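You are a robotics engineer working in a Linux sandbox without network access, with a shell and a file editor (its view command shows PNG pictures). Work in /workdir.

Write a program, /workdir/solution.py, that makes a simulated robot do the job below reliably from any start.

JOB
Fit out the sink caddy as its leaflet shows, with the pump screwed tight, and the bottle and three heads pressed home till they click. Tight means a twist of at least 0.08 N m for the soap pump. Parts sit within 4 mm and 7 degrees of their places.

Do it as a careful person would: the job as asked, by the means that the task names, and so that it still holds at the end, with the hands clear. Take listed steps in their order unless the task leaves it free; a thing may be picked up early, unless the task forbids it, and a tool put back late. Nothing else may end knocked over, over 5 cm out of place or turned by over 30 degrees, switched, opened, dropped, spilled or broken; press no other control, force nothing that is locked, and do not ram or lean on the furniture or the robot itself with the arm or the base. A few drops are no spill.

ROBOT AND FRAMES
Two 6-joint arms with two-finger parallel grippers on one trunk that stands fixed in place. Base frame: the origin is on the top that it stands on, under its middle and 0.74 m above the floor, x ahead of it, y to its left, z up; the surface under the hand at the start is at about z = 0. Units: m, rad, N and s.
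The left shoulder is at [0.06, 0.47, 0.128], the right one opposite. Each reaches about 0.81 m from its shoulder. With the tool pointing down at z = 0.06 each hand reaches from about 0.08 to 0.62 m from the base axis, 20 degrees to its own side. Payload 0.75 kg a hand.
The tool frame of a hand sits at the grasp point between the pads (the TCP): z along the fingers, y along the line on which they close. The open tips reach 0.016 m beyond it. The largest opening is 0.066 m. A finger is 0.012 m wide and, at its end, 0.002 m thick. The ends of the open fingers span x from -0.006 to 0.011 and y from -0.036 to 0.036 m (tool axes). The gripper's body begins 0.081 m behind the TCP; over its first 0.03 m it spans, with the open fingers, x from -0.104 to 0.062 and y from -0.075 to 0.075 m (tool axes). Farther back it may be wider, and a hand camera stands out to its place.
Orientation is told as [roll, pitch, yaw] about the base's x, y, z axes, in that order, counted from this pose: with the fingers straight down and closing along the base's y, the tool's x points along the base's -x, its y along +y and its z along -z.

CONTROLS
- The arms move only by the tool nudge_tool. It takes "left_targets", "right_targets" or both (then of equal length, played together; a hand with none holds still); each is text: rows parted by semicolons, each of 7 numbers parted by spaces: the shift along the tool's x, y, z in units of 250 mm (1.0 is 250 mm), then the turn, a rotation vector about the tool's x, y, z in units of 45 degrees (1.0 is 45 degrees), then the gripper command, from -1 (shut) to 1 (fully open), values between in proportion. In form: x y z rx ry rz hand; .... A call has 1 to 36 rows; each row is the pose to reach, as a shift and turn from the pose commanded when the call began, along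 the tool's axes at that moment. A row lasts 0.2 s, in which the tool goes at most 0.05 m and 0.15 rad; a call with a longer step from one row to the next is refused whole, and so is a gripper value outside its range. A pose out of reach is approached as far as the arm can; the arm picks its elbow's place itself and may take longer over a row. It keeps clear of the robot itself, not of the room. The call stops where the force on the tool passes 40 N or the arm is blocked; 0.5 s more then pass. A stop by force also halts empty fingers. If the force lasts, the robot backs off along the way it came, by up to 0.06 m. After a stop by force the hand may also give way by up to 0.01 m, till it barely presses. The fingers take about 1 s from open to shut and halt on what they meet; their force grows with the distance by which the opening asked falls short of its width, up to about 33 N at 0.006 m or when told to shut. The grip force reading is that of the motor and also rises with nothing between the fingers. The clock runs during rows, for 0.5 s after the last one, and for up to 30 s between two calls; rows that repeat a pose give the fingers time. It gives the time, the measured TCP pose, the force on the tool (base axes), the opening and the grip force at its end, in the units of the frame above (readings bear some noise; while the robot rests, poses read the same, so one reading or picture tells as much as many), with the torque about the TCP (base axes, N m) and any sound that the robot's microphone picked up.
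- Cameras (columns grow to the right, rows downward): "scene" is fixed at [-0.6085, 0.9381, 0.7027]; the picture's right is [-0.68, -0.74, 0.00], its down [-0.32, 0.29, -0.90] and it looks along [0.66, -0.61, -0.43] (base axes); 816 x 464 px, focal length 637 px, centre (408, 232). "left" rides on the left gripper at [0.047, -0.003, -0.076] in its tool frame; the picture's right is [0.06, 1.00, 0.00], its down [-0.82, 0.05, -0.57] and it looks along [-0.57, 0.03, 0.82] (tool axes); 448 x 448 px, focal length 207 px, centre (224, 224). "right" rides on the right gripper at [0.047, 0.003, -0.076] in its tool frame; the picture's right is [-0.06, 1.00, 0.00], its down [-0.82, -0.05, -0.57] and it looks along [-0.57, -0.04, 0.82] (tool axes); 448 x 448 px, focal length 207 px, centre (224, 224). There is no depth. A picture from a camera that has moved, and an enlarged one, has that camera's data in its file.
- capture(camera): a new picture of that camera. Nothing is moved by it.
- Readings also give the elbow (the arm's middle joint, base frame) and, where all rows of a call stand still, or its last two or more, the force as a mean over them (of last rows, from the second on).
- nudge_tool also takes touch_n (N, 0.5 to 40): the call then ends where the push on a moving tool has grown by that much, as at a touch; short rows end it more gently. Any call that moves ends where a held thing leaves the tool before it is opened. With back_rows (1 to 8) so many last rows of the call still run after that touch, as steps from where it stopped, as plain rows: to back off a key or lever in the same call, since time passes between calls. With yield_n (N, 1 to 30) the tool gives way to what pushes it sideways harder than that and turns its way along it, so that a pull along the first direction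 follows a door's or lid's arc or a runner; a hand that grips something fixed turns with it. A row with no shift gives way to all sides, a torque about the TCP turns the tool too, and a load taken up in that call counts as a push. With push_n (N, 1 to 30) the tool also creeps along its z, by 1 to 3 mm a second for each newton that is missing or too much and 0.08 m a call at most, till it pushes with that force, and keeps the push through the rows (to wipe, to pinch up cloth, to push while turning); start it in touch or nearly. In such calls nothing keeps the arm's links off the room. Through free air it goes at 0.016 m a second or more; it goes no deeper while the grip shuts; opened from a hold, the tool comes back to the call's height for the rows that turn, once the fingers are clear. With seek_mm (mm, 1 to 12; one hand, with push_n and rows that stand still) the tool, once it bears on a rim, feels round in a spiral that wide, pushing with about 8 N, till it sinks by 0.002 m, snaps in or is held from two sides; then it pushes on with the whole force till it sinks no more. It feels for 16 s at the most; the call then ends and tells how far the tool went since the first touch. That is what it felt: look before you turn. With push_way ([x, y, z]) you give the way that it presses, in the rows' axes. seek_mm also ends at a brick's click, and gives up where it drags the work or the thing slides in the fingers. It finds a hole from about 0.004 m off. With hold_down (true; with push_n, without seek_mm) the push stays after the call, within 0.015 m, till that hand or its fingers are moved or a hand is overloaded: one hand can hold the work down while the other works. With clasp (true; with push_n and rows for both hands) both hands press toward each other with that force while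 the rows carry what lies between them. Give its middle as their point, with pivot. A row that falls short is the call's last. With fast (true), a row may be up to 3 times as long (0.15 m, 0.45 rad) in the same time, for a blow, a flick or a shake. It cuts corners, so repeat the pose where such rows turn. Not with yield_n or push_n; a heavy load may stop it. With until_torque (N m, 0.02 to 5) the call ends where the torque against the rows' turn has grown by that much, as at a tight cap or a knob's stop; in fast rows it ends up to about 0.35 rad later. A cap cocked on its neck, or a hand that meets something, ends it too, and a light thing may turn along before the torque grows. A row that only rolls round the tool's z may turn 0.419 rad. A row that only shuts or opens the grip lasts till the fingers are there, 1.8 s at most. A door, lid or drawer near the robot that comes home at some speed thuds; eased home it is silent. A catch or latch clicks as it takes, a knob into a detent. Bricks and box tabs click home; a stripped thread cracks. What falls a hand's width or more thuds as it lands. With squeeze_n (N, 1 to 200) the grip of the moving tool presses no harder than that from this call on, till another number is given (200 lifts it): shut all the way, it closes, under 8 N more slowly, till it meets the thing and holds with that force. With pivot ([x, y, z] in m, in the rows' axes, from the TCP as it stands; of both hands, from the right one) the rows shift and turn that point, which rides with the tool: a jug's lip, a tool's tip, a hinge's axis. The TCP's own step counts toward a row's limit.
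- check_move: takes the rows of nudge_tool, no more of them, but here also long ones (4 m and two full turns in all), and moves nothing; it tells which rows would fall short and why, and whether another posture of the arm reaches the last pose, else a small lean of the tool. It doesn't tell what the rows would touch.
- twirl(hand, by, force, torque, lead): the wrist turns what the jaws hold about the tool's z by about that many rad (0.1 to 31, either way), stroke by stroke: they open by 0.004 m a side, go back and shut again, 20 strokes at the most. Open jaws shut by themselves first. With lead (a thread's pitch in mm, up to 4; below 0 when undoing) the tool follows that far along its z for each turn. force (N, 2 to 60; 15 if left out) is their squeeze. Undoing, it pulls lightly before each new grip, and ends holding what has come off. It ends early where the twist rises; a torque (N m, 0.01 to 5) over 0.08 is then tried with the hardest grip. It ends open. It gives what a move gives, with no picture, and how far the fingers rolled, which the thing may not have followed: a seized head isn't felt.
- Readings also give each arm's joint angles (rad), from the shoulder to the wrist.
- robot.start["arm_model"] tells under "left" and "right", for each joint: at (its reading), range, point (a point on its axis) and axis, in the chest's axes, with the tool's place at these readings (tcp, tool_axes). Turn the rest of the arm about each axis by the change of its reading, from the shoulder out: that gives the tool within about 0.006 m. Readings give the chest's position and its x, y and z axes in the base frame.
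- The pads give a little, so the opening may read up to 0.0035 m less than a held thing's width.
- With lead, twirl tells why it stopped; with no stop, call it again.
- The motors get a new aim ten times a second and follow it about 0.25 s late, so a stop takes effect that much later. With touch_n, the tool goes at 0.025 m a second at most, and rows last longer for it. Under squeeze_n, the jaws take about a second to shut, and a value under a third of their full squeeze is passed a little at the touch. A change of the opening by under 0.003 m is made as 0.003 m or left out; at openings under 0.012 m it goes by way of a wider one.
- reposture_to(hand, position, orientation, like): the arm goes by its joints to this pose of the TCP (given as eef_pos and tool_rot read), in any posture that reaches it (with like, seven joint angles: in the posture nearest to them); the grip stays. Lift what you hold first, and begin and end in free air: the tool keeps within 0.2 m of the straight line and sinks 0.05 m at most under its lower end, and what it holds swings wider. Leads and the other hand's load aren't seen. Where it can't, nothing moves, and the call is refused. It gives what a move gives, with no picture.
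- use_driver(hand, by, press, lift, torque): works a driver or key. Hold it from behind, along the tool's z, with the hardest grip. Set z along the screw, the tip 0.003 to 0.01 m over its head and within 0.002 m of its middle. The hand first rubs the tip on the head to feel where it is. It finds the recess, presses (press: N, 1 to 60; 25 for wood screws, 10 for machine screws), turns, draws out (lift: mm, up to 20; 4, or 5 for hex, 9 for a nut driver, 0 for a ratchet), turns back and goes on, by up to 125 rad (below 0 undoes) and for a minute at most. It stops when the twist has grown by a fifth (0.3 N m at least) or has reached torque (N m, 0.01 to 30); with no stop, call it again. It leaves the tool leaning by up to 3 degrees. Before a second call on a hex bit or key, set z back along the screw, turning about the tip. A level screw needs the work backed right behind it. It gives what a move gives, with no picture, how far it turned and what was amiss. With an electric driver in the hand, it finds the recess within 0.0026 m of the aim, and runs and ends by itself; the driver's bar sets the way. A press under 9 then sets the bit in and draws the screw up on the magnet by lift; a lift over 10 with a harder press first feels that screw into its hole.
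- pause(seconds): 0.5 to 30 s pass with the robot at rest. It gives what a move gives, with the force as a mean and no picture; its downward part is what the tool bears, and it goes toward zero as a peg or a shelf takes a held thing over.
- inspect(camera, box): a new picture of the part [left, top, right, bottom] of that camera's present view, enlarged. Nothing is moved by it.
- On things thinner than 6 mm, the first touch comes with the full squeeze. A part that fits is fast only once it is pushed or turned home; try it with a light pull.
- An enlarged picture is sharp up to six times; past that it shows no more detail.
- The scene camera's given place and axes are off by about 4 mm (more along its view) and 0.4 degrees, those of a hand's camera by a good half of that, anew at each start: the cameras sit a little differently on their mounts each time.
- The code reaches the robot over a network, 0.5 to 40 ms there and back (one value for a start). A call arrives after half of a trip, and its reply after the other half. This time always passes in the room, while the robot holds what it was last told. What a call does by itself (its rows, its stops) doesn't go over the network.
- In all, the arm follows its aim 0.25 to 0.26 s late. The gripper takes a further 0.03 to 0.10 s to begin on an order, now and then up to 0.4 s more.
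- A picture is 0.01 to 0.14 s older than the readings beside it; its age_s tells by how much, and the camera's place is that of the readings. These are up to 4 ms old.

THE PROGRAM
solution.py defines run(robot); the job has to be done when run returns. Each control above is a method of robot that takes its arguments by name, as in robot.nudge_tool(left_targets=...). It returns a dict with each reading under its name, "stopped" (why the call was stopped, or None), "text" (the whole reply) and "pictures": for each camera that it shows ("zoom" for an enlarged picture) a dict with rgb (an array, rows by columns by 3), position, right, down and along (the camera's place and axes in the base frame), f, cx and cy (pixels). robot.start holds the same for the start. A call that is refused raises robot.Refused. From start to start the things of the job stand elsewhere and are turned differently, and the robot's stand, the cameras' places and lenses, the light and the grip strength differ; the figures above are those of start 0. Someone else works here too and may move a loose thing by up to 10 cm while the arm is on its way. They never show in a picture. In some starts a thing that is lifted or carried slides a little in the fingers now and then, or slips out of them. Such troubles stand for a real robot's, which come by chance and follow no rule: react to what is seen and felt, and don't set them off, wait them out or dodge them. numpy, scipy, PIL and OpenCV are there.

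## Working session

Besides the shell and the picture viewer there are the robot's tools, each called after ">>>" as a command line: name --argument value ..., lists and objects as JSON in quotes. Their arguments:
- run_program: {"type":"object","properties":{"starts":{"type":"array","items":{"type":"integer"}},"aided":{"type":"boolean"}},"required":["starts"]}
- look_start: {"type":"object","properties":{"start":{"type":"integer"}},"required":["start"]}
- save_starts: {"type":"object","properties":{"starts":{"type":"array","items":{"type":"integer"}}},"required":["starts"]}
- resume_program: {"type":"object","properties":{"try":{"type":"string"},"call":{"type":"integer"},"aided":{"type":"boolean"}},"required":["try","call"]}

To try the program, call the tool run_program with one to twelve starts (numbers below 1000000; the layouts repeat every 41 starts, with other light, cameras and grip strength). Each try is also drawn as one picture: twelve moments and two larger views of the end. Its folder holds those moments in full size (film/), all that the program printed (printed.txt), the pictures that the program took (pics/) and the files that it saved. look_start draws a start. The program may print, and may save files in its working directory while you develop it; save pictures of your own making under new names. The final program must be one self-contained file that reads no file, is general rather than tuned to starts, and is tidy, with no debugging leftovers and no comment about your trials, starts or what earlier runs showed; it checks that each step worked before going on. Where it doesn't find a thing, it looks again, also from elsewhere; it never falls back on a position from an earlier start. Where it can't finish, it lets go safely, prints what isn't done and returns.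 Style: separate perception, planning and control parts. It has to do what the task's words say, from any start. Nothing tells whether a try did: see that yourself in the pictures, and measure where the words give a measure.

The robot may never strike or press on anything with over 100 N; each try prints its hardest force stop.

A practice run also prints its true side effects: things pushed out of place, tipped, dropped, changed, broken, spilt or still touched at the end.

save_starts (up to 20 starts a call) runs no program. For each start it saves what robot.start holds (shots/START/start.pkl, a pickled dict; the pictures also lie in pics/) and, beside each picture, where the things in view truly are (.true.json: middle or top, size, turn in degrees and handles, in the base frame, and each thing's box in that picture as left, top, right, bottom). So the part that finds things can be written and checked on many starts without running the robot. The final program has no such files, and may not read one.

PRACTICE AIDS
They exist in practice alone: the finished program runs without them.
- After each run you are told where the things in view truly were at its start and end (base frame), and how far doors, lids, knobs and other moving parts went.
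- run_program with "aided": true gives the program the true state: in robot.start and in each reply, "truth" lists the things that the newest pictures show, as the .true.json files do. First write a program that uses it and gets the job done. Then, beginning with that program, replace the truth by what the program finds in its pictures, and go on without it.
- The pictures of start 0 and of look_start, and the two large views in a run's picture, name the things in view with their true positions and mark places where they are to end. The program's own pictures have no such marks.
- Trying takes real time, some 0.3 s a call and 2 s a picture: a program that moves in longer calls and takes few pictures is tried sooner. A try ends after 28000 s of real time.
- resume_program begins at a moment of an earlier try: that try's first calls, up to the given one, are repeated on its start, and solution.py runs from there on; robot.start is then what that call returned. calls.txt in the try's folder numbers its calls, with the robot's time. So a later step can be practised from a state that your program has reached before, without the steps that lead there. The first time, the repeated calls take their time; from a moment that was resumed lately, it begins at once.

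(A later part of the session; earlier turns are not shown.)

```bash
cd /workdir; sed -n 1,250p dev/src/85_skills.py
```

```text
# ======================================================================================
# Control: picking up, setting down and fitting
# ======================================================================================

THREAD, PITCH, TIGHT = 4 * np.pi, 3 * MM, 0.14
OTHER_ARM = certainty(1 * MM, 0.15 * DEG)
SWINGS = (0, -12, 12, -25, 25)
SLIPS = sorted(itertools.product(range(-16, 17, 8), range(-16, 17, 8), SWINGS), key=np.linalg.norm)
DABS = np.array([(0, 0), (0, 0), (0.9, 0), (-0.9, 0), (0, 0.9), (0, -0.9), (1.8, 0), (-1.8, 0)]) * MM


def slipped(x, z, turn):
    """A slide (mm, along the tool's axes) and a turn (degrees) between the pads."""
    return shift(x * MM, 0, (z + 10) * MM) @ spin(1, turn * DEG) @ shift(z=-10 * MM)


def circling(force, turns):
    """Forces for successive rows: steadily downward, with a small part that goes round."""
    angle = np.arange(6 * turns) * 60 * DEG
    sway = min(0.4 * force, 2.0) * np.c_[np.cos(angle), np.sin(angle), 0 * angle]
    return np.vstack([sway, np.zeros((2, 3))]) - force * UP


def upright(tool, axis):
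    """The tool at its height and roll, pointing straight down the vertical through this point."""
    return shift(*axis[:2], tool[2, 3]) @ spin(2, np.arctan2(-tool[1, 0], -tool[0, 0])) @ DOWNWARD


class Fitter(Explorer):
    """The skills of the job. Each raises Trouble when what it sees or feels is not as planned."""

    def view_of(self, hand, shape, T):
        outline = apply(T, shape.centre + 1.15 * (shape.points - shape.centre))
        return [self.rig.close_up(self.rig.station(hand.side), outline)]

    def check(self, guess, name):
        SHOW(name, guess, guess.views, self)  #DEV
        if guess.support < 0.55:
            raise Trouble(f"the {name} is not where it was expected")

    def look_at(self, hand, thing, reach):
        """Refines the pose of a thing that rests on the table or stands in another."""
        views = self.view_of(hand, thing.shape, thing.pose)
        guess = self.world.refine(thing, views, self.blockers(thing), reach)
        self.check(guess, thing.name)
        self.world.put(thing, guess.pose)

    def load_guess(self, hand, T, shift_doubt, turn_doubt):
        """The part in the hand, about at T; it can only slide and turn between the pads. A plate
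        lies flat on them, whatever its thin edges seem to show."""
        hold, play = hand.load.hold, 1.0
        if hold.width < 5 * MM:
            slip, play = inverse(hand.tool) @ T @ hold.tool, 0.05
            flat = shift(*slip[:3, 3] * [1, 0, 1]) @ spin(1, np.arctan2(slip[0, 2], slip[2, 2]))
            T = hand.tool @ flat @ inverse(hold.tool)
        prior = certainty((shift_doubt, play * 0.5 * MM, shift_doubt), (play * 1.5 * DEG, turn_doubt, play * 1.5 * DEG),
                          hand.tool[:3, :3])
        return Guess(hand.load.shape, T, prior, apply(inverse(T) @ hand.tool, 10 * MM * UP))

    def fit_load(self, hand, views, T):
        guess = self.load_guess(hand, T, 2 * MM, 4 * DEG)
        fit([guess], views, narrowing(6 * MM), self.blockers(hand.load.part))
        return guess

    def find_load(self, hand, views, poses):
        """The best guess of the part in the hand, fitted from these poses in turn till one agrees well."""
        best = self.fit_load(hand, views, poses[0])
        for T in poses[1:]:
            if best.support < 0.75:
                best = max(best, self.fit_load(hand, views, T), key=lambda guess: guess.support + 0.05 * (guess is best))
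        return best_twist(hand.load.part.kind, best, lambda T: self.fit_load(hand, views, T))

    def look_at_load(self, hand):
        """Checks that the part is still in the hand and finds how it sits there."""
        load, tool = hand.load, hand.tool
        if not hand.holds():
            raise Trouble(f"the {load.part.name} has slipped out of the fingers")
        views = self.view_of(hand, load.part.shape, tool @ load.pose)
        best = self.find_load(hand, views, [raised(tool, -sag * MM) @ slipped(0, 0, turn) @ load.pose
                                            for sag in (0, 7, 14) for turn in SWINGS])
        self.check(best, load.part.name + " in the hand")
        load.update(inverse(tool) @ best.pose)

    def draw_back(self, hand, tool, distance, upward):
        """Takes the hand to the tool pose and back from there, as far as the arm has room."""
        poses = np.array([hand.arm.backed(tool, share * distance, upward) for share in (0, 0.25, 0.5, 0.75, 1)])
        q, room = hand.arm.solve(poses)
        possible = (room > -0.02) & self.space(hand).fits_arm(q, 0)
        self.rig.slide(hand, *poses[:1 + np.argmin(np.r_[possible[1:], False])])

    def close_in(self, hand, part, stance):
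        """Takes the open fingers from the hover to both sides of the part."""
        self.rig.slide(hand, hand.arm.backed(part.pose @ stance.hold.tool, 30 * MM, stance.upward))
        self.look_at(hand, part, 3 * MM)
        self.rig.grip(hand, stance.hold.gap)
        self.ease_in(hand, part.pose @ stance.hold.tool, stance.upward)
        if part.kind.flat and stance.hold.width > 6 * MM:
            self.touch_down(hand, part.pose @ stance.hold.tool)

    def touch_down(self, hand, tool):
        """Lowers the fingertips from this pose onto what a flat thing lies on, to take it by its edges."""
        for _ in range(2):
            self.rig.bear(hand, raised(tool, -3.5 * MM), tool[:3, 3], np.tile(-1.5 * UP, (3, 1)))
            LOG("   touch", (hand.tool - tool)[:3, 3] * 1e3, hand.force)  #DEV

    def ease_in(self, hand, tool, upward):
        """Takes the open fingers the last of the way; if they bear on something there, the push is taken off."""
        for distance, rounds in ((18 * MM, 2), (4 * MM, 1), (0, 3)):
            miss = self.rig.ease(hand, hand.arm.backed(tool, distance, upward), rounds, 1 * MM)
        if length(miss) > 2.5 * MM:
            miss = self.rig.ease(hand, tool, 3, 1.5 * MM)
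        LOG("   eased in", miss * 1e3, hand.force)  #DEV
        if length(miss) > 5 * MM:
            raise Trouble("the fingers met something on their way in")
        if hand.force[2] > 0.7 * RESISTANCE:
            self.rig.slide(hand, raised(hand.tool, 1.5 * MM))

    def grasp(self, hand, part, hold, T):
        """Shuts the fingers on the part that stands at T."""
        self.rig.pinch(hand, part.kind.soft)
        LOG("   grasp gap", hand.gap)  #DEV
        least = 0.5 * hold.width if part.kind.soft else max(hold.width - 6 * MM, 1 * MM)
        if not least < hand.gap < hold.width + 2 * MM:
            self.rig.grip(hand, hold.gap)
            raise Trouble(f"the fingers did not get hold of the {part.name}")
        held = inverse(hand.tool) @ T
        held[1, 3] -= apply(held, apply(hold.tool, 10 * MM * UP))[1]
        hand.load = Load(part, hold, held, hand.gap)

    def approach(self, part, stance):
        """Brings a hand's open fingers to both sides of a part; returns the hand."""
        hand = self.rig.hands[stance.side]
        self.go(self.rig.other(hand), PARKED)
        part.pose = stance.place
        self.remap()
        self.go_to(hand, hand.arm.backed(stance.tool, HOVER, stance.upward))
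        if part.rider_of is self.world.block:
            self.look_at(hand, part.rider_of, 6 * MM)
        self.look_at(hand, part, 6 * MM)
        self.rig.check_reach(hand, part.pose @ stance.hold.tool)
        self.close_in(hand, part, stance)
        return hand

    def take(self, part, stance):
        hand = self.approach(part, stance)
        self.grasp(hand, part, stance.hold, part.pose)
        part.pose, part.rider_of, part.packed, part.perched = None, None, None, False
        self.remap()
        return hand

    def pick(self, part, stance):
        depth = part.depth
        hand = self.take(part, stance)
        self.draw_back(hand, raised(hand.tool, depth), 20 * MM, 1)
        self.look_at_load(hand)

    def tool_for(self, hand, place):
        return hand.arm.within_reach(place @ inverse(hand.load.pose), hand.load.part.kind.lip(place), 4 * DEG)

    def let_go(self, hand, stance, carrier, tool):
        """Leaves the part on the carrier (None for the table), centred at this pose of the tool."""
        part = hand.load.part
        part.pose, part.rider_of = tool @ hand.load.pose, carrier
        self.withdraw(hand, stance, tool)

    def withdraw(self, hand, stance, tool):
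        """Opens the fingers as wide as there is room, centres them at the tool pose and draws them back."""
        hand.load = None
        gap, wide = stance.hold.gap, min(stance.hold.gap + 12 * MM, OPEN)
        roomy = self.space(hand).with_gap(wide).fits_hand(hand.q[None], 4 * MM)[0]
        self.rig.grip(hand, wide if roomy else gap)
        self.rig.ease(hand, tool, 2, 2 * MM)
        self.draw_back(hand, tool, HOVER, stance.upward)
        self.rig.grip(hand, OPEN)
        self.remap()

    def set_down(self, hand, stance):
        part = hand.load.part
        self.go_to(hand, hand.arm.backed(self.tool_for(hand, raised(stance.place, 8 * MM)), 20 * MM, 1))
        self.look_at_load(hand)
        for height, rounds in ((6 * MM, 1), (2 * MM, 2), (-1.5 * MM, 1)):
            self.rig.ease(hand, self.tool_for(hand, raised(stance.place, height)), rounds)
        LOG("   set down", hand.force)  #DEV
        self.let_go(hand, stance, None, hand.tool)
        part.pose = stance.place
        self.look_at(hand, part, 6 * MM)

    def put_away(self, hand):
        """Lowers the load onto open table, however it hangs in the fingers, and lets go."""
        drop = max(apply(hand.load.pose, hand.load.part.shape.points)[:, 2].max(), 17 * MM)
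        tools = np.array([shift(*spot[:2], drop + 2 * MM) @ spin(2, yaw * DEG) @ DOWNWARD
                          for spot in open_spots(self.terrain) for yaw in (0, 90, -90)]).reshape(-1, 4, 4)
        q, room = hand.arm.solve(raised(tools, 40 * MM))
        good = (np.minimum(room, hand.arm.solve(tools)[1]) > 0.1) & self.space(hand).allows(q, 15 * MM)
        if not good.any():
            raise Trouble(f"there is no room for the {hand.load.part.name}")
        self.go(hand, q[np.argmax(good)])
        with suppress(Trouble):
            self.rig.slide(hand, tools[np.argmax(good)], touch_n=5)
        self.go(hand, hand.q)
        hand.load.part.last, hand.load = hand.tool[:3, 3], None
        self.rig.grip(hand, OPEN)
        self.draw_back(hand, hand.tool, HOVER, 1)

    def shove(self, part, stance, last):
        """Pushes a part along with the shut fingertips, from the stance to the last pose."""
        hand = self.rig.hands[stance.side]
        self.go(self.rig.other(hand), PARKED)
        self.go_to(hand, raised(stance.tool, HOVER))
        self.rig.grip(hand, 0)
        self.rig.slide(hand, stance.tool, touch_n=8)
        self.rig.slide(hand, last, touch_n=12)
        part.pose, part.perched = shift(*(last - stance.tool)[:3, 3]) @ part.pose, False
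        self.rig.slide(hand, raised(hand.tool, HOVER))

    def take_over(self, hand, part, hold, T):
        """Closes in on a part that the other hand holds about at T, and grips it."""
        for distance, reach in ((HOVER, 5 * MM), (30 * MM, 3 * MM)):
            self.rig.slide(hand, hand.arm.backed(T @ hold.tool, distance, 0))
            views = self.view_of(hand, part.shape, T)
            guess = Guess(part.shape, T, certainty(reach / 2, 1.5 * DEG))
            fit([guess], views, narrowing(reach), self.blockers(part))
            self.check(guess, part.name + " in the other hand")
            T = guess.pose
        self.rig.grip(hand, hold.gap)
        self.ease_in(hand, T @ hold.tool, 0)
        self.grasp(hand, part, hold, T)

    def hand_over(self, giver, giving, taking):
        part, taker = giver.load.part, self.rig.other(giver)
        self.go(taker, PARKED)
        self.go_to(giver, self.tool_for(giver, giving.place))
        self.look_at_load(giver)
        T = giver.tool @ giver.load.pose
        self.go_to(taker, taker.arm.backed(T @ taking.hold.tool, 2 * HOVER, 0))
        try:
            self.take_over(taker, part, taking.hold, T)
        except Trouble:
            self.draw_back(taker, taker.tool, 1.5 * HOVER, 0)
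            raise
        self.withdraw(giver, giving, giver.tool)
        self.draw_back(giver, giver.tool, HOVER / 2, 0)
        self.look_at_load(taker)
        self.go(giver, PARKED)

    def watch(self, hand, part, tools):
        """Takes the other hand to where it sees the part's seat, clear of this one at these tool poses."""
        watcher, seat = self.rig.other(hand), self.world.seat_of(part)
```

```bash
cd /workdir; sed -n 250,500p dev/src/85_skills.py
```

```text
        watcher, seat = self.rig.other(hand), self.world.seat_of(part)
        points = apply(seat, ring(part.entry + 6 * MM, 0.03, count=12))
        centres, radii = arm_balls(hand.arm, np.vstack([hand.q, hand.arm.solve(np.array(tools))[0]]))
        space = Space(watcher.arm, self.terrain, (centres.reshape(-1, 3), np.tile(radii, len(centres)) + 0.025))
        blockers = Solids.joined([POLE.solids, arm_solids(hand.arm, hand.q, hand.gap), *self.blockers()])
        beside, face = (hand.tool @ hand.arm.mount)[:3, 3], part.kind.flat * seat[:3, 0]
        self.go(watcher, best_view(space, watcher.q, points, blockers, beside, face))

    def site_views(self, hand, part, T):
        """Both hand cameras' views of the caddy and of the part, which is about at T. If the caddy
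        has shifted, the model follows it."""
        caddy = self.world.caddy
        site = np.vstack([apply(place, part.shape.points) for place in (T, self.world.seat_of(part))])
        targets = np.vstack([site + 12 * MM, site - 12 * MM]), apply(caddy.pose, CADDY.points * 1.1)
        stations = [self.rig.station(h.side) for h in (hand, self.rig.other(hand))]
        views = [self.rig.close_up(station, points) for station in stations for points in targets]
        guess = refit(CADDY, caddy.pose, views[1::2], self.blockers(caddy), 9 * MM, {stations[1]: OTHER_ARM})
        self.check(guess, caddy.name)
        self.world.put(caddy, guess.pose)
        return views

    def fit_site(self, views, part, guess, reach):
        """Fits the part's guess, its parent and the caddy at once, as the first camera's arm reckons them."""
        parent, caddy = part.parent, self.world.caddy
        level = certainty((reach, reach, 0.7 * MM), (0.15 * DEG, 0.15 * DEG, 7 * reach))
        guesses = {caddy: Guess(CADDY, caddy.pose, level)}
        if parent is not caddy:
            guesses[parent] = Guess(parent.shape, parent.pose, certainty((reach / 2, reach / 2, 1 * MM), 2 * DEG))
        guesses[part] = guess
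        fit(list(guesses.values()), views, narrowing(reach), self.blockers(*guesses), {views[-1].station: OTHER_ARM})
        for thing, fitted in guesses.items():
            self.check(fitted, thing.name)
        self.world.put(caddy, levelled(guesses[caddy].pose))
        if parent is not caddy:
            self.world.put(parent, guesses[parent].pose)

    def over_seat(self, hand, place):
        """The posture that holds the load a little above its entry, aside from whatever stands close."""
        steps = [spin(2, heading * DEG)[:3, 0] * aside * MM for aside in (0, 4, 8, 12) for heading in range(0, 360, 45)]
        tools = [self.tool_for(hand, shift(*step) @ raised(place, hand.load.part.entry + 15 * MM)) for step in steps]
        q, room = hand.arm.solve(np.array(tools))
        free = sum(self.space(hand).allows(q, margin) & (room > -0.02) for margin in (4 * MM, 7 * MM))
        return q[np.argmax(free)]

    def offer(self, hand, stance):
        """Brings the held part to just over its seat; returns its pose when seated."""
        load, part = hand.load, hand.load.part
        variant = inverse(self.world.seat_of(part)) @ stance.place
        self.go(hand, self.over_seat(hand, stance.place))
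        self.look_at_load(hand)
        self.watch(hand, part, [stance.tool, hand.arm.backed(stance.tool, HOVER, stance.upward)])
        views = self.site_views(hand, part, hand.tool @ load.pose)
        poses = [load.pose] + [slipped(*slip) @ inverse(load.hold.tool) for slip in SLIPS]
        guess = self.load_guess(hand, self.find_load(hand, views, hand.tool @ poses).pose, 1.5 * MM, 3 * DEG)
        self.fit_site(views, part, guess, 4 * MM)
        load.update(inverse(hand.tool) @ guess.pose)
        return self.world.seat_of(part) @ variant

    def height_over(self, hand, place):
        return (hand.tool @ hand.load.pose)[2, 3] - place[2, 3]

    def astray(self, hand, place):
        """How far to the side of its place the mouth of the held part is."""
        lip = hand.load.part.kind.lip
        return (lip(hand.tool @ hand.load.pose) - lip(place)) * [1, 1, 0]

    def bear_on(self, hand, place, lead, forces):
        """Bears on the mouth of the held part, aimed at the place from lead below where it is. The
        aim gives way where the caddy guides the part; elsewhere it is steered back to the middle."""
        load, part = hand.load, hand.load.part
        height, aside = self.height_over(hand, place), self.astray(hand, place)
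        if part.guided:
            load.trim = aside / 2 * (height < part.entry - 4 * MM)
        else:
            load.trim = np.clip(load.trim - aside / 2, -3 * MM, 3 * MM)
        there = shift(*load.trim) @ raised(place, height - lead)
        clicks = self.rig.clicks
        self.rig.bear(hand, self.tool_for(hand, there), part.kind.lip(there), forces)
        load.clicked |= self.rig.clicks > clicks and self.height_over(hand, place) < 4 * MM
        LOG("   bear", round(-forces[-1][2], 1), (part.kind.lip(hand.tool @ load.pose) - part.kind.lip(place)) * 1e3, hand.force, hand.gap)  #DEV

    def back_out(self, hand, place):
        part = hand.load.part
        self.rig.slide(hand, self.tool_for(hand, raised(place, part.entry + 15 * MM)), speed=0.04)
        part.rider_of = None
        raise Stuck(f"the {part.name} does not go in")

    def enter(self, hand, place, rim):
        """Dabs the held part at its opening, whose rim it meets at this height, till it is in."""
        self.rig.ease(hand, self.tool_for(hand, raised(place, rim + 8 * MM)))
        for aim in (place @ shift(*dab) for dab in DABS):
            for height, rounds in ((4 * MM, 5), (0, 1), (-3 * MM, 1)):
                self.rig.ease(hand, self.tool_for(hand, raised(aim, rim + height)), rounds)
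                LOG("   at", round(height * 1e3, 1), ((hand.tool @ hand.load.pose)[:3, 3] - place[:3, 3]) * 1e3, hand.force)  #DEV
            for progress in (-np.inf, 0.7 * MM, 1.5 * MM):
                if progress < rim - self.height_over(hand, place) < 2.5 * MM:
                    self.bear_on(hand, aim, 1.5 * MM, circling(2.5, 2))
            if self.height_over(hand, place) < rim - 2.5 * MM:
                return
        self.back_out(hand, place)

    def sink(self, hand, place):
        """Lets the held part down with a light, circling push till it stops, or strays as it does
        when it turns in the fingers; returns its height."""
        part, height, force, stalls = hand.load.part, self.height_over(hand, place), 2.0, 0
        while stalls < (3 if height > (7 if part.fastening else 2) * MM else 1) and height > -4 * MM and force < 13:
            sliding = force == 2 and 20 * MM < height < part.entry - 5 * MM
            lead = np.clip(height - 18 * MM, 2 * MM, 7 * MM) if sliding else 1.5 * MM
            self.bear_on(hand, place, lead, circling(force, 1 if sliding else 2))
            sunk, height = height - self.height_over(hand, place), self.height_over(hand, place)
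            if part.guided and length(self.astray(hand, place)) > 5 * MM:
                break
            if sunk > 0.8 * MM:
                force, stalls = max(force - sunk / (2 * MM), 2.0), 0
            else:
                force, stalls = force + 1.5, stalls + (hand.force[2] > 3)
        return height

    def press(self, hand, place):
        """Pushes on the held part, harder and harder, till it clicks."""
        load, force = hand.load, 10
        with suppress(Trouble):
            while not load.clicked and force < 50 and hand.force[2] < 35 and self.height_over(hand, place) > -4 * MM:
                self.bear_on(hand, place, 0, np.array([-force * UP] * 4))
                force += 4
        load.part.fast |= load.clicked

    def push_home(self, hand, place):
        """Takes the held part, which has entered, to its seat."""
        part = hand.load.part
        part.rider_of = part.parent
        if self.sink(hand, place) > 11 * MM and not part.fast:
            self.back_out(hand, place)
        if part.fastening == "click":
            self.press(hand, place)

    def release(self, hand, stance, place):
        """Takes the push off the held part, which is about at the place, and lets go of it there."""
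        part = hand.load.part
        if part.kind.soft:
            self.rig.ease(hand, self.tool_for(hand, raised(place, 0.5 * MM)), 4, 0.8 * MM)
        else:
            self.bear_on(hand, place, 0, np.array([-0.5 * UP] * 3))
        SNAP(self, hand, "down")  #DEV
        self.let_go(hand, stance, part.parent, self.tool_for(hand, raised(place, self.height_over(hand, place))))

    def let_settle(self, hand, stance, place):
        """Centres the held part and slackens the grip, so that its thread meets the mate under its own weight."""
        self.rig.ease(hand, self.tool_for(hand, raised(place, self.height_over(hand, place))), 3, 1 * MM)
        LOG("   settle", ((hand.tool @ hand.load.pose)[:3, 3] - place[:3, 3]) * 1e3, hand.force)  #DEV
        part, tool = hand.load.part, hand.tool
        for gap in hand.gap + np.array([-3, 0.2]) * MM:
            self.rig.grip(hand, gap)
        self.let_go(hand, stance, part.parent, tool)

    def insert(self, hand, stance):
        """Puts the held part into its seat."""
        part = hand.load.part
        place = self.offer(hand, stance)
        for rim in part.rims:
            self.enter(hand, place, rim)
        if part.fastening == "screw":
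            self.let_settle(hand, stance, place)
        else:
            self.push_home(hand, place)
            self.release(hand, stance, place)

    def reseat(self, part, stance):
        """Lifts a part that stands in its parent a little, which frees it if it is jammed and lets
        a latch take again, and pushes it home. Returns the hand."""
        place = self.world.nearest_seat(part, stance.place)
        hand = self.take(part, stance)
        if part.fast:
            place = hand.tool @ hand.load.pose
        part.rider_of, height = part.parent, self.height_over(hand, place)
        for lifted_to in np.clip(part.entry - 5 * MM, height, height + np.array([4, 8]) * MM):
            self.rig.ease(hand, self.tool_for(hand, raised(place, lifted_to)), 2, 1 * MM)
        LOG("   lifted", round(self.height_over(hand, place) * 1e3, 1), hand.force)  #DEV
        self.push_home(hand, place)
        self.release(hand, stance, place)
        return hand

    def push(self, part, stance):
        """Presses on a part with the fingertips. Returns the hand."""
        hand = self.approach(part, stance)
        place, part.pose = part.pose, None
        hand.load = Load(part, stance.hold, inverse(stance.hold.tool), hand.gap)
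        self.remap()
        self.press(hand, place)
        hand.load, part.pose = None, place
        self.draw_back(hand, hand.tool, HOVER, stance.upward)
        self.rig.grip(hand, OPEN)
        self.remap()
        return hand

    def turn(self, hand, axis, angle):
        """Turns the hand about the upright axis, bearing down lightly. Returns the twist that it meets."""
        T = upright(hand.tool, axis)
        self.rig.bear(hand, T, T[:3, 3], np.tile(-6 * UP, (int(angle / 0.13) + 3, 1)), hand.arm.sign * angle)
        LOG("   turn", round(angle, 2), hand.tool[:3, 3] * 1e3, hand.force, round(hand.torque[2], 2))  #DEV
        return hand.torque[2]

    def stroke(self, hand, part, axis, end):
        """Turns the gripped part till the wrist's roll is at the end, the part is tight or the
        fingers slip off it, then takes the twist off. Returns the angle."""
        start, sign = hand.q[5], hand.arm.sign
        twist = [self.turn(hand, axis, angle) for angle in (0, 0, 0.15)][-1]
        while not part.fast and sign * (end - hand.q[5]) > 0.3 and length(hand.tool[:2, 3] - axis[:2]) < 4 * MM:
            before, twist = twist, self.turn(hand, axis, 0.3)
            part.fast = (before + twist) / 2 > TIGHT
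        if twist > TIGHT:
            self.turn(hand, axis, 0)
        return sign * (hand.q[5] - start)

    def screw(self, part, stance, route):
        """Turns the part down its thread, stroke by stroke, in a grip that slips before the thread
        can strip. Returns the hand."""
        hand = self.approach(part, stance)
        axis, turned = (part.pose @ stance.hold.tool)[:3, 3], 0.0
        start, end = route.roll_span(hand.side, hand.q)[::int(hand.arm.sign)]
        while not part.fast and turned < 1.5 * THREAD:
            self.rig.grip(hand, stance.hold.gap)
            self.rig.follow(hand, densely([hand.q, np.r_[hand.q[:5], start]], 0.02))
            height = stance.tool[2, 3] - PITCH * min(turned, THREAD) / (2 * np.pi)
            self.rig.ease(hand, upright(raised(hand.tool, height - hand.tool[2, 3]), axis), 3, 1 * MM)
            self.rig.grip(hand, 0, 18 if turned < THREAD + 1 else 26)
            turned += max(self.stroke(hand, part, axis, end), 0.5)
        self.withdraw(hand, stance, upright(hand.tool, axis))
        return hand

    def verify(self, hand, part):
        """Finds out how a part stands in or on its parent."""
        views = self.site_views(hand, part, part.pose)
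        guess = self.world.find_over_seat(part, views, self.blockers(part))
        guess = Guess(part.shape, guess.pose, certainty(2 * MM, 3 * DEG))
        self.fit_site(views, part, guess, 4 * MM)
        self.world.put(part, guess.pose)
        self.remap()
        LOG("   misfit", np.array(self.world.misfit(part)) / [MM, MM, DEG])  #DEV

    def examine(self, part):
        """Takes both hands to where they see a part that stands in its parent, and verifies it."""
        near, far = sorted(self.hands, key=lambda hand: length(hand.arm.shoulder - part.pose[:3, 3]))
        for hand in self.hands:
            self.go(hand, PARKED)
        self.watch(far, part, [far.tool])
        with suppress(Trouble):
            self.watch(near, part, [near.tool])
        self.verify(near, part)
```

```bash
cd /workdir; grep -n "turns" dev/src/*.py | head -30; grep -n "arctan2" dev/src/*.py; grep -n "def in_place" -A22 dev/src/55_regrasp.py; grep -n "camera_pose" dev/src/*.py
```

```text
dev/src/00_head.py:58:    """The pose (or stack of poses) that turns by angle about coordinate axis 0, 1 or 2."""
dev/src/15_parts.py:41:    """What is known about a sort of thing. turns: how often it looks the same in a full turn
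dev/src/15_parts.py:47:    turns: int = 1
dev/src/15_parts.py:60:        turned = spin(2, np.arange(self.turns) * 2 * np.pi / self.turns)
dev/src/15_parts.py:75:        return self.turns if abs(T[2, 2]) > 0.9 else 1 + self.reversible
dev/src/30_vision.py:110:    shifts of the pivot (own frame) and turns about it. Fitting fills in the rest."""
dev/src/30_vision.py:162:    Each of the reaches is one round with edges sought that far. Returns, per loose station,
dev/src/35_calibration.py:43:    """Where a hand camera stood in the caddy's frame at these joint readings. weight turns a
dev/src/35_calibration.py:89:    """Sets the errors of both arms so that they explain the sightings. Returns the caddy's pose
dev/src/40_detection.py:145:        """Moves each of the poses to where it scores best; returns the best few with their scores."""
dev/src/40_detection.py:180:        """Fits a thing near T. Returns how well it fits there (0 if it won't do) and its pose. top is
dev/src/42_hunt.py:59:        turns = self.random.normal(0, 1.5 * width / shape.radius, (14, 3))
dev/src/42_hunt.py:61:                    for turn in turns), key=lambda entry: entry[0])
dev/src/45_world.py:25:    turns = (-50, -36, -24, -12, 12, 24, 36, 50) if kind.turns == 1 else ()
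dev/src/45_world.py:26:    best = max((refit_from(guess.pose @ spin(2, turn * DEG)) for turn in turns), key=lambda g: g.support, default=guess)
dev/src/45_world.py:87:        angle = angle_between(off[:3, 2], UP) if part.kind.turns == ROUND else length(vector_of(off[:3, :3]))
dev/src/45_world.py:204:        """Confirms what was known and searches for the rest. Returns what was not found; that
dev/src/70_control.py:110:        turns = np.array([vector_of(T[:3, :3]) for T in steps])
dev/src/70_control.py:111:        count = 1 + np.argmax(np.r_[length(turns[:-1]) > 2.4, True])
dev/src/70_control.py:113:                for T, turn in zip(steps[:count], turns)]
dev/src/70_control.py:116:        """Plays one row for each of the aims; returns the last reply."""
dev/src/70_control.py:156:        tool is at T or something resists. Returns the tool's miss."""
dev/src/70_control.py:190:        turns = length(np.diff(tools[:, :3, :3], axis=0).reshape(-1, 9)) / np.sqrt(2)
dev/src/70_control.py:192:            length(np.diff(tools[:, :3, 3], axis=0)) / (0.2 * speed), turns / min(0.135, 1.2 * speed),
dev/src/80_explore.py:87:        """Views the caddy in widely different postures; returns its pose after calibrating."""
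dev/src/80_explore.py:135:        """Finds the caddy and calibrates both arms. Returns the overviews."""
dev/src/85_skills.py:19:def circling(force, turns):
dev/src/85_skills.py:21:    angle = np.arange(6 * turns) * 60 * DEG
dev/src/85_skills.py:133:        """Brings a hand's open fingers to both sides of a part; returns the hand."""
dev/src/85_skills.py:295:        """Brings the held part to just over its seat; returns its pose when seated."""
dev/src/00_head.py:91:    return half * (np.arctan2(sine, cosine) / sine if sine > 1e-9 else 1.0)
dev/src/20_kinematics.py:23:        self.crook = np.arctan2(length(upper[:2]), upper[2]) - angles[1]
dev/src/20_kinematics.py:80:        heading = np.arctan2(wrist[..., 1], wrist[..., 0])
dev/src/20_kinematics.py:84:        lean = np.arctan2(out, wrist[..., 2]) \
dev/src/20_kinematics.py:85:            - np.arctan2(self.fore * np.sin(bend), self.upper + self.fore * np.cos(bend))
dev/src/20_kinematics.py:89:                      s * np.arctan2(M[..., 1, 2], M[..., 0, 2]), np.arccos(np.clip(M[..., 2, 2], -1, 1)),
dev/src/20_kinematics.py:90:                      s * np.arctan2(M[..., 2, 1], -M[..., 2, 0])], -1) - self.offsets
dev/src/35_calibration.py:32:        angle = 2 * (np.arctan2(ways[:, 1], ways[:, 0]) + yaw)
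dev/src/35_calibration.py:81:        yaws = np.arctan2(caddy[1, 0], caddy[0, 0]) + np.arange(-4, 5) * 2.5 * DEG
dev/src/40_detection.py:186:        LOG("      candidate", thing.name, centre * 1e3, round(np.degrees(np.arctan2(guess.pose[1, 0], guess.pose[0, 0]))), round(likeness, 2), round(guess.support, 2), round(self.evidence(thing, guess.pose), 2)) if likeness > 0.25 and guess.support > 0.4 else 0  #DEV
dev/src/45_world.py:12:    return shift(*T[:2, 3]) @ spin(2, np.arctan2(T[1, 0], T[0, 0]))
dev/src/45_world.py:76:        return seat @ spin(2, np.arctan2(ahead[1], ahead[0]))
dev/src/45_world.py:138:        yaws = np.arctan2(last[1, 0], last[0, 0]) + np.arange(-12, 13) * 4 * DEG
dev/src/55_regrasp.py:156:            heading = np.arctan2(*(tips[1] - tips[0])[1::-1])
dev/src/70_control.py:102:        angles = [np.arctan2(R[2, 1], R[2, 2]), -np.arcsin(R[2, 0]), np.arctan2(R[1, 0], R[0, 0])]
dev/src/85_skills.py:28:    return shift(*axis[:2], tool[2, 3]) @ spin(2, np.arctan2(-tool[1, 0], -tool[0, 0])) @ DOWNWARD
dev/src/85_skills.py:56:            flat = shift(*slip[:3, 3] * [1, 0, 1]) @ spin(1, np.arctan2(slip[0, 2], slip[2, 2]))
204:    def in_place(self, purpose, holds):
205-        """The best stance, with one of these holds, at the part that stands in its parent, or None."""
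206-        options = [(side, hold) for side in SIDES for hold in holds]
207-        stances = Stances(self.spaces, options, [self.part.pose], self.kind.symmetries, 0.0, 0.8)
208-        costs = stances.cost[0] + self.penalty(purpose, options)
209-        return stances.stance(0, np.argmin(costs)) if np.isfinite(costs.min()) else None
210-
211-    def onward(self, options, costs, finishes):
212-        """The best of the options that have these costs so far, and its next destination."""
213-        direct = costs + finishes.cost[0] + self.penalty("seat", options)
214-        first = int(np.argmin(direct))
215-        plans = [(direct[first], first, "seat", lambda: finishes.stance(0, first))]
216-        usable = np.flatnonzero(np.isfinite(costs))
217-        if len(usable) and direct[first] > costs.min() + REGRASP_COST + self.finishes.cost.min():
218-            change = self.by_table if self.kind.stable else self.by_hand
219-            cost, index, purpose, stance = change([options[k] for k in usable], costs[usable])
220-            plans.append((cost, usable[index], purpose, stance))
221-        cost, index, purpose, stance = min(plans, key=lambda plan: plan[0])
222-        if not np.isfinite(cost):
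223-            raise Trouble(f"no way was found to bring the {self.part.name} to its place")
224-        LOG("   route", self.part.name, purpose, round(cost, 2))  #DEV
225-        return index, purpose, stance()
226-
dev/src/20_kinematics.py:25:        self.told_mount = inverse(read_pose(start, side)) @ camera_pose(start["pictures"][side])
dev/src/20_kinematics.py:137:def camera_pose(picture):
dev/src/70_control.py:210:        if side == "scene": return setattr(station, "pose", camera_pose(self.robot.start["pictures"]["scene"]))  #DEV
```

```bash
cd /workdir; cat dev/src/35_calibration.py dev/src/80_explore.py
```

```text
# ======================================================================================
# Perception: finding the caddy and calibrating the arms on it
# ======================================================================================

FIXED = certainty(1e-6, 1e-6)


def grain_of(image, blur):
    """Direction of the edges as (cos, sin) of its double angle, spread over blur pixels."""
    gx, gy = (cv2.Sobel(image, -1, *d, scale=1 / 8) for d in ((1, 0), (0, 1)))
    xx, yy, xy = (cv2.transform(a * b, np.ones((1, 3))) for a, b in ((gx, gx), (gy, gy), (gx, gy)))
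    power = xx + yy
    scale = 1 / (0.3 * power + 0.7 * cv2.dilate(power, np.ones((3, 3))) + 3)
    return cv2.GaussianBlur(np.dstack([(yy - xx) * scale, -2 * xy * scale]), (0, 0), blur) * min(max(blur, 1), 3)


def match_caddy(view, centre, span, yaws):
    """The best fit of the caddy's top in a plan view made from the picture: merit and pose."""
    cell, half = 3 * MM, 54
    x, y = (centre[i] + cell * np.arange(-int(span[i] / cell) - half, int(span[i] / cell) + half + 1) for i in (0, 1))
    pixels, depth = view.project(np.stack(np.broadcast_arrays(x, y[:, None], RIM), -1))
    plan = lookup(view.contrast(0.7), pixels, cv2.BORDER_REPLICATE)
    grain = grain_of(plan, 1.6) * (view.holds(pixels) & (depth > 0.05))[..., None].astype(np.float32)
    points, ways = CADDY.outline(np.eye(4), UP, cell)
    points, ways = points[points[:, 2] > RIM / 2], ways[points[:, 2] > RIM / 2]
    weights = np.where(np.abs(points[:, 1]) < 40 * MM, 1.0, 0.5)
    best = (0.0, None)
    for yaw in yaws:
        columns, rows = np.round(apply(spin(2, yaw), points)[:, :2] / cell + half).astype(int).T
        angle = 2 * (np.arctan2(ways[:, 1], ways[:, 0]) + yaw)
        template = np.zeros((2 * half + 1, 2 * half + 1, 2), np.float32)
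        np.add.at(template, (rows, columns), np.c_[np.cos(angle), np.sin(angle)] * weights[:, None] / weights.sum())
        _, merit, _, (i, j) = cv2.minMaxLoc(cv2.matchTemplate(np.clip(grain, -0.5, 0.5), template, cv2.TM_CCORR))
        if merit > best[0]:
            best = (merit, shift(x[i + half], y[j + half]) @ spin(2, yaw))
    return best


@dataclass
class Sighting:
    """Where a hand camera stood in the caddy's frame at these joint readings. weight turns a
    miss (in the camera's axes) into standard deviations."""
    side: str
    q: np.ndarray
    camera: np.ndarray
    weight: np.ndarray


def sight_caddy(views, caddy, reaches):
    """Fits the camera of these views to the caddy; None if the edges do not agree."""
    station = views[0].station
    told = station.pose
    guess = Guess(CADDY, caddy, FIXED)
    slack = (reaches[0] / (12 * MM)) ** 1.6
    information = fit([guess], views, reaches, loose={station: certainty(20 * MM * slack, 4 * DEG * slack)})[station]
    camera, station.pose = station.pose, told
    if guess.support < 0.62 or guess.seen < 0.7:
        return None
    axes = np.kron(np.eye(2), camera[:3, :3])
    doubt = np.linalg.inv(axes.T @ information @ axes + np.eye(6)) + np.linalg.inv(certainty(0.25 * MM, 0.05 * DEG))
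    return Sighting(station.camera, station.joints[station.camera], inverse(caddy) @ camera,
                    np.linalg.inv(np.linalg.cholesky(doubt)))


def find_caddy(overviews):
    """The caddy's pose according to the overview that shows it best, or None."""
    matches = [(*match_caddy(views[0], (0.3, 0), (0.24, 0.38), np.arange(72) * 5 * DEG), views) for views in overviews]
    for merit, caddy, views in sorted(matches, key=lambda match: -match[0])[:5]:
        sighting = sight_caddy(views, caddy, np.array([12, 8, 5, 3, 2]) * MM) if merit > 0.1 else None
        if sighting:
            return caddy
    return None


def locate_on_caddy(views, caddy, trusted):
    """A sighting from these views; the caddy is searched for unless the camera's pose is trusted."""
    sighting = sight_caddy(views, caddy, np.array([6, 4, 2.5, 1.5]) * MM) if trusted else None
    if sighting is None:
        yaws = np.arctan2(caddy[1, 0], caddy[0, 0]) + np.arange(-4, 5) * 2.5 * DEG
        merit, near = match_caddy(views[0], caddy[:2, 3], (0.08, 0.08), yaws)
        if merit > 0.1:
            sighting = sight_caddy(views, near, np.array([12, 8, 5, 3, 2, 1.5]) * MM)
    return sighting


def calibrate(arms, sightings, caddy):
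    """Sets the errors of both arms so that they explain the sightings. Returns the caddy's pose
    and each sighting's miss in standard deviations."""
    expected = np.tile([5 * MM] * 3 + [0.01] * 3 + [0.03] * 6 + [2 * MM] * 3 + [0.005] * 3, 2)
    told = {side: [s for s in sightings if s.side == side] for side in SIDES}

    def misses(values):
        found = []
        placed = nudged(caddy, np.array([values[36], values[37], 0, 0, 0, values[38]]))
        for side, errors in zip(SIDES, values[:36].reshape(2, 18)):
            arms[side].set_errors(errors)
            if told[side]:
                cameras = arms[side].tool(np.array([s.q for s in told[side]])) @ arms[side].mount
                gaps = inverse(cameras) @ placed @ np.array([s.camera for s in told[side]])
                twists = np.c_[gaps[:, :3, 3], gaps[:, 2, 1], gaps[:, 0, 2], gaps[:, 1, 0]]
                found += [s.weight @ twist for s, twist in zip(told[side], twists)]
        return placed, np.array(found)

    def cost(values):
        found = misses(values)[1]
        return np.r_[(found / (1 + np.sum(found ** 2, 1, keepdims=True) / 40) ** 0.4).ravel(), values[:36] / expected]

    start = np.r_[arms["left"].errors, arms["right"].errors, 0, 0, 0]
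    placed, found = misses(least_squares(cost, start, x_scale=0.01, max_nfev=25).x)
    return placed, length(found)


# ======================================================================================
# Control: moving about and looking
# ======================================================================================

class Explorer:
    """Moves the arms through free space and keeps the model of the table up to date."""

    def __init__(self, robot):
        self.rig, self.world = Rig(robot), World()
        self.hands = list(self.rig.hands.values())
        self.surveys = 0
        self.remap()

    def carrier(self):
        return next((hand for hand in self.hands if hand.load), None)

    def loads(self, *without):
        return [hand.load.part.shape.solids.placed(hand.tool @ hand.load.pose, 0.7 * MM)
                for hand in self.hands if hand.load and hand.load.part not in without]

    def blockers(self, *without):
        return self.world.solids(*without) + self.loads(*without)

    def terrain_with(self, *layouts):
        """The terrain of the layouts (thing: pose or None) taken together."""
        placed = [(POLE, np.eye(4))] + [(FOOT_GUARD, hand.arm.base) for hand in self.hands]
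        placed += [(thing.shape, T) for layout in layouts for thing, T in layout.items() if T is not None]
        return Terrain(placed, self.world.edges)

    def remap(self):
        self.terrain = self.terrain_with(self.world.layout())

    def space(self, hand):
        other = self.rig.other(hand)
        load = hand.load and (hand.load.part.shape, hand.load.pose)
        return Space(hand.arm, self.terrain, arm_balls(other.arm, other.q), max(hand.gap, 0), load)

    def go(self, hand, q):
        if hand.adrift:
            self.rig.set_aim(hand, hand.q - hand.arm.droop(hand.q)[0])
        if travel(q - hand.q) > 0.03:
            self.rig.follow(hand, self.space(hand).path(hand.q, q))

    def go_to(self, hand, T):
        self.go(hand, hand.arm.reach(T[None])[0])

    def reached(self, hand, q):
        """Like go, for a posture that can be done without."""
        try:
            self.go(hand, q)
        except Trouble:
            LOG("   not reached:", sys.exc_info()[1])  #DEV
            return False
        return True

    def rise(self):
        for hand in self.hands:
            self.rig.set_aim(hand, lifted(hand.q, 0.03))
            self.rig.follow(hand, densely([hand.q, lifted(hand.q, 0.25)], 0.02))
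        for hand in self.hands:
            self.go(hand, PARKED)

    def station(self, hand):
        """The hand's camera as it stands; what the hands hold counts as part of the robot."""
        station = self.rig.station(hand.side)
        station.robot = Solids.joined([station.robot, *self.loads()])
        return station

    def survey(self, hand, variant):
        """Overviews of this arm's half of the table: per station a plain and two enlarged ones."""
        sign = 1 if hand.side == "left" else -1
        found = []
        for x, y in ((0.1, 0.42), (0.31, 0.42), (0.52, 0.42), (0.52, 0.14), (0.31, 0.14), (0.1, 0.14)):
            point = np.array([x + 0.05 * np.sin(2 * variant), sign * (y - 0.045 * (variant % 3)), 0.02])
            q, cameras = viewpoints(self.space(hand), point, (0.36, 0.42), np.array([0, 12, 24, 34]) * DEG)
            cost = 0.15 * travel(q - hand.q) + angle_between(cameras[:, :3, 3] - point, UP) \
                + 2 * np.abs(cameras[:, variant % 2, 0])
            if len(q) and self.reached(hand, q[np.argmin(cost)]):
                station = self.station(hand)
                found.append([self.rig.picture(station, box) for box in (None, (0, 0, 236, 236), (212, 0, 448, 236))])
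        self.go(hand, PARKED)
        return found

    def study_caddy(self, hand, caddy, sightings, taken):
        """Views the caddy in widely different postures; returns its pose after calibrating."""
        arms = {h.side: h.arm for h in self.hands}
        top = apply(caddy, RIM * UP)
        q, cameras = viewpoints(self.space(hand), top, (0.22, 0.32, 0.44), np.array([0, 20, 38, 50]) * DEG)
        worth = (0.6 + 0.4 * np.abs(cameras[:, :3, 0] @ caddy[:3, 0])) / length(cameras[:, :3, 3] - top) ** 0.3
        chosen = [q[np.argmax(worth)]]
        while len(chosen) < 11:
            chosen.append(q[np.argmax(travel(q[:, None] - chosen).min(1) * worth)])
        while chosen:
            index = np.argmin(travel(np.array(chosen) - hand.q)) if len(chosen) < 11 else 0
            if not self.reached(hand, chosen.pop(index)):
                continue
            station = self.rig.station(hand.side)
            known = sum(s.side == hand.side for s in sightings) >= 2
            outline = apply(caddy, CADDY.points * [1.1, 1.3, 1])
            views = [self.rig.close_up(station, outline) if known else self.rig.picture(station)]
            KEPT.append(views)  #DEV
            taken.append(views)
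            sighting = locate_on_caddy(views, caddy, known)
            if sighting:
                sightings.append(sighting)
                caddy = calibrate(arms, sightings, caddy)[0]
        self.go(hand, PARKED)
        return caddy

    def overviews(self):
        """Overviews of the whole table, from other viewpoints each time."""
        self.surveys += 1
        return [views for hand in self.hands for views in self.survey(hand, self.surveys - 1)]

    def close_looks(self):
        """Views of each half of the caddy from two sides: per station a plain and an enlarged one."""
        found, eyes = [], {}
        for hand in self.hands:
            for x in (-0.06, 0.06):
                half = self.world.caddy.pose @ shift(x)
                waist = apply(half, ring(0.07, 0.07, 0.036, count=12))
                outline = apply(half, np.vstack([ring(z, 0.1, 0.06, count=12) for z in (0.02, 0.18)]))
                with suppress(Trouble):
                    blockers = Solids.joined([POLE.solids, *self.blockers()])
                    self.go(hand, best_view(self.space(hand), hand.q, waist, blockers, eyes.get(x)))
                    station = self.station(hand)
                    found.append([self.rig.picture(station), self.rig.close_up(station, outline)])
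                    eyes[x] = station.pose[:3, 3]
            self.go(hand, PARKED)
        return found

    def get_bearings(self):
        """Finds the caddy and calibrates both arms. Returns the overviews."""
        for _ in range(4):
            overviews = self.overviews()
            caddy = find_caddy(overviews)
            if caddy is None:
                continue
            sightings, taken = [], list(overviews)
            for hand in self.hands:
                caddy = self.study_caddy(hand, caddy, sightings, taken)
            for reaches in ([5, 3, 2, 1.5], [2.5, 1.5, 1.2]):
                for views in taken:
                    self.rig.locate(views[0].station)
                sightings = [s for s in (sight_caddy(views, caddy, np.array(reaches) * MM) for views in taken) if s]
                caddy, misses = calibrate({h.side: h.arm for h in self.hands}, sightings, caddy)
            LOG("calibration", [sum(s.side == side for s in sightings) for side in SIDES], misses.round(1))  #DEV
            if all(sum(s.side == side and miss < 7 for s, miss in zip(sightings, misses)) >= 8 for side in SIDES):
                for views in overviews:
                    self.rig.locate(views[0].station)
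                self.world.caddy.pose = caddy
                return overviews
            for hand in self.hands:
                hand.arm.set_errors(np.zeros(18))
        raise Trouble("the caddy was not found")

    def take_stock(self, overviews):
        """Updates the model from these overviews, and from further ones if something is missing."""
        held = [hand.load.part for hand in self.hands if hand.load]
        missing = self.world.take_stock(overviews, held, False)
        dump(self.rig, overviews, "st%d.pkl" % self.surveys, caddy=self.world.caddy.pose)  #DEV
        self.remap()
        if missing:
            more = self.overviews() + self.close_looks()
            dump(self.rig, overviews + more, "more%d.pkl" % self.surveys, caddy=self.world.caddy.pose)  #DEV
            self.world.take_stock(overviews + more, held, True)
            self.remap()
```

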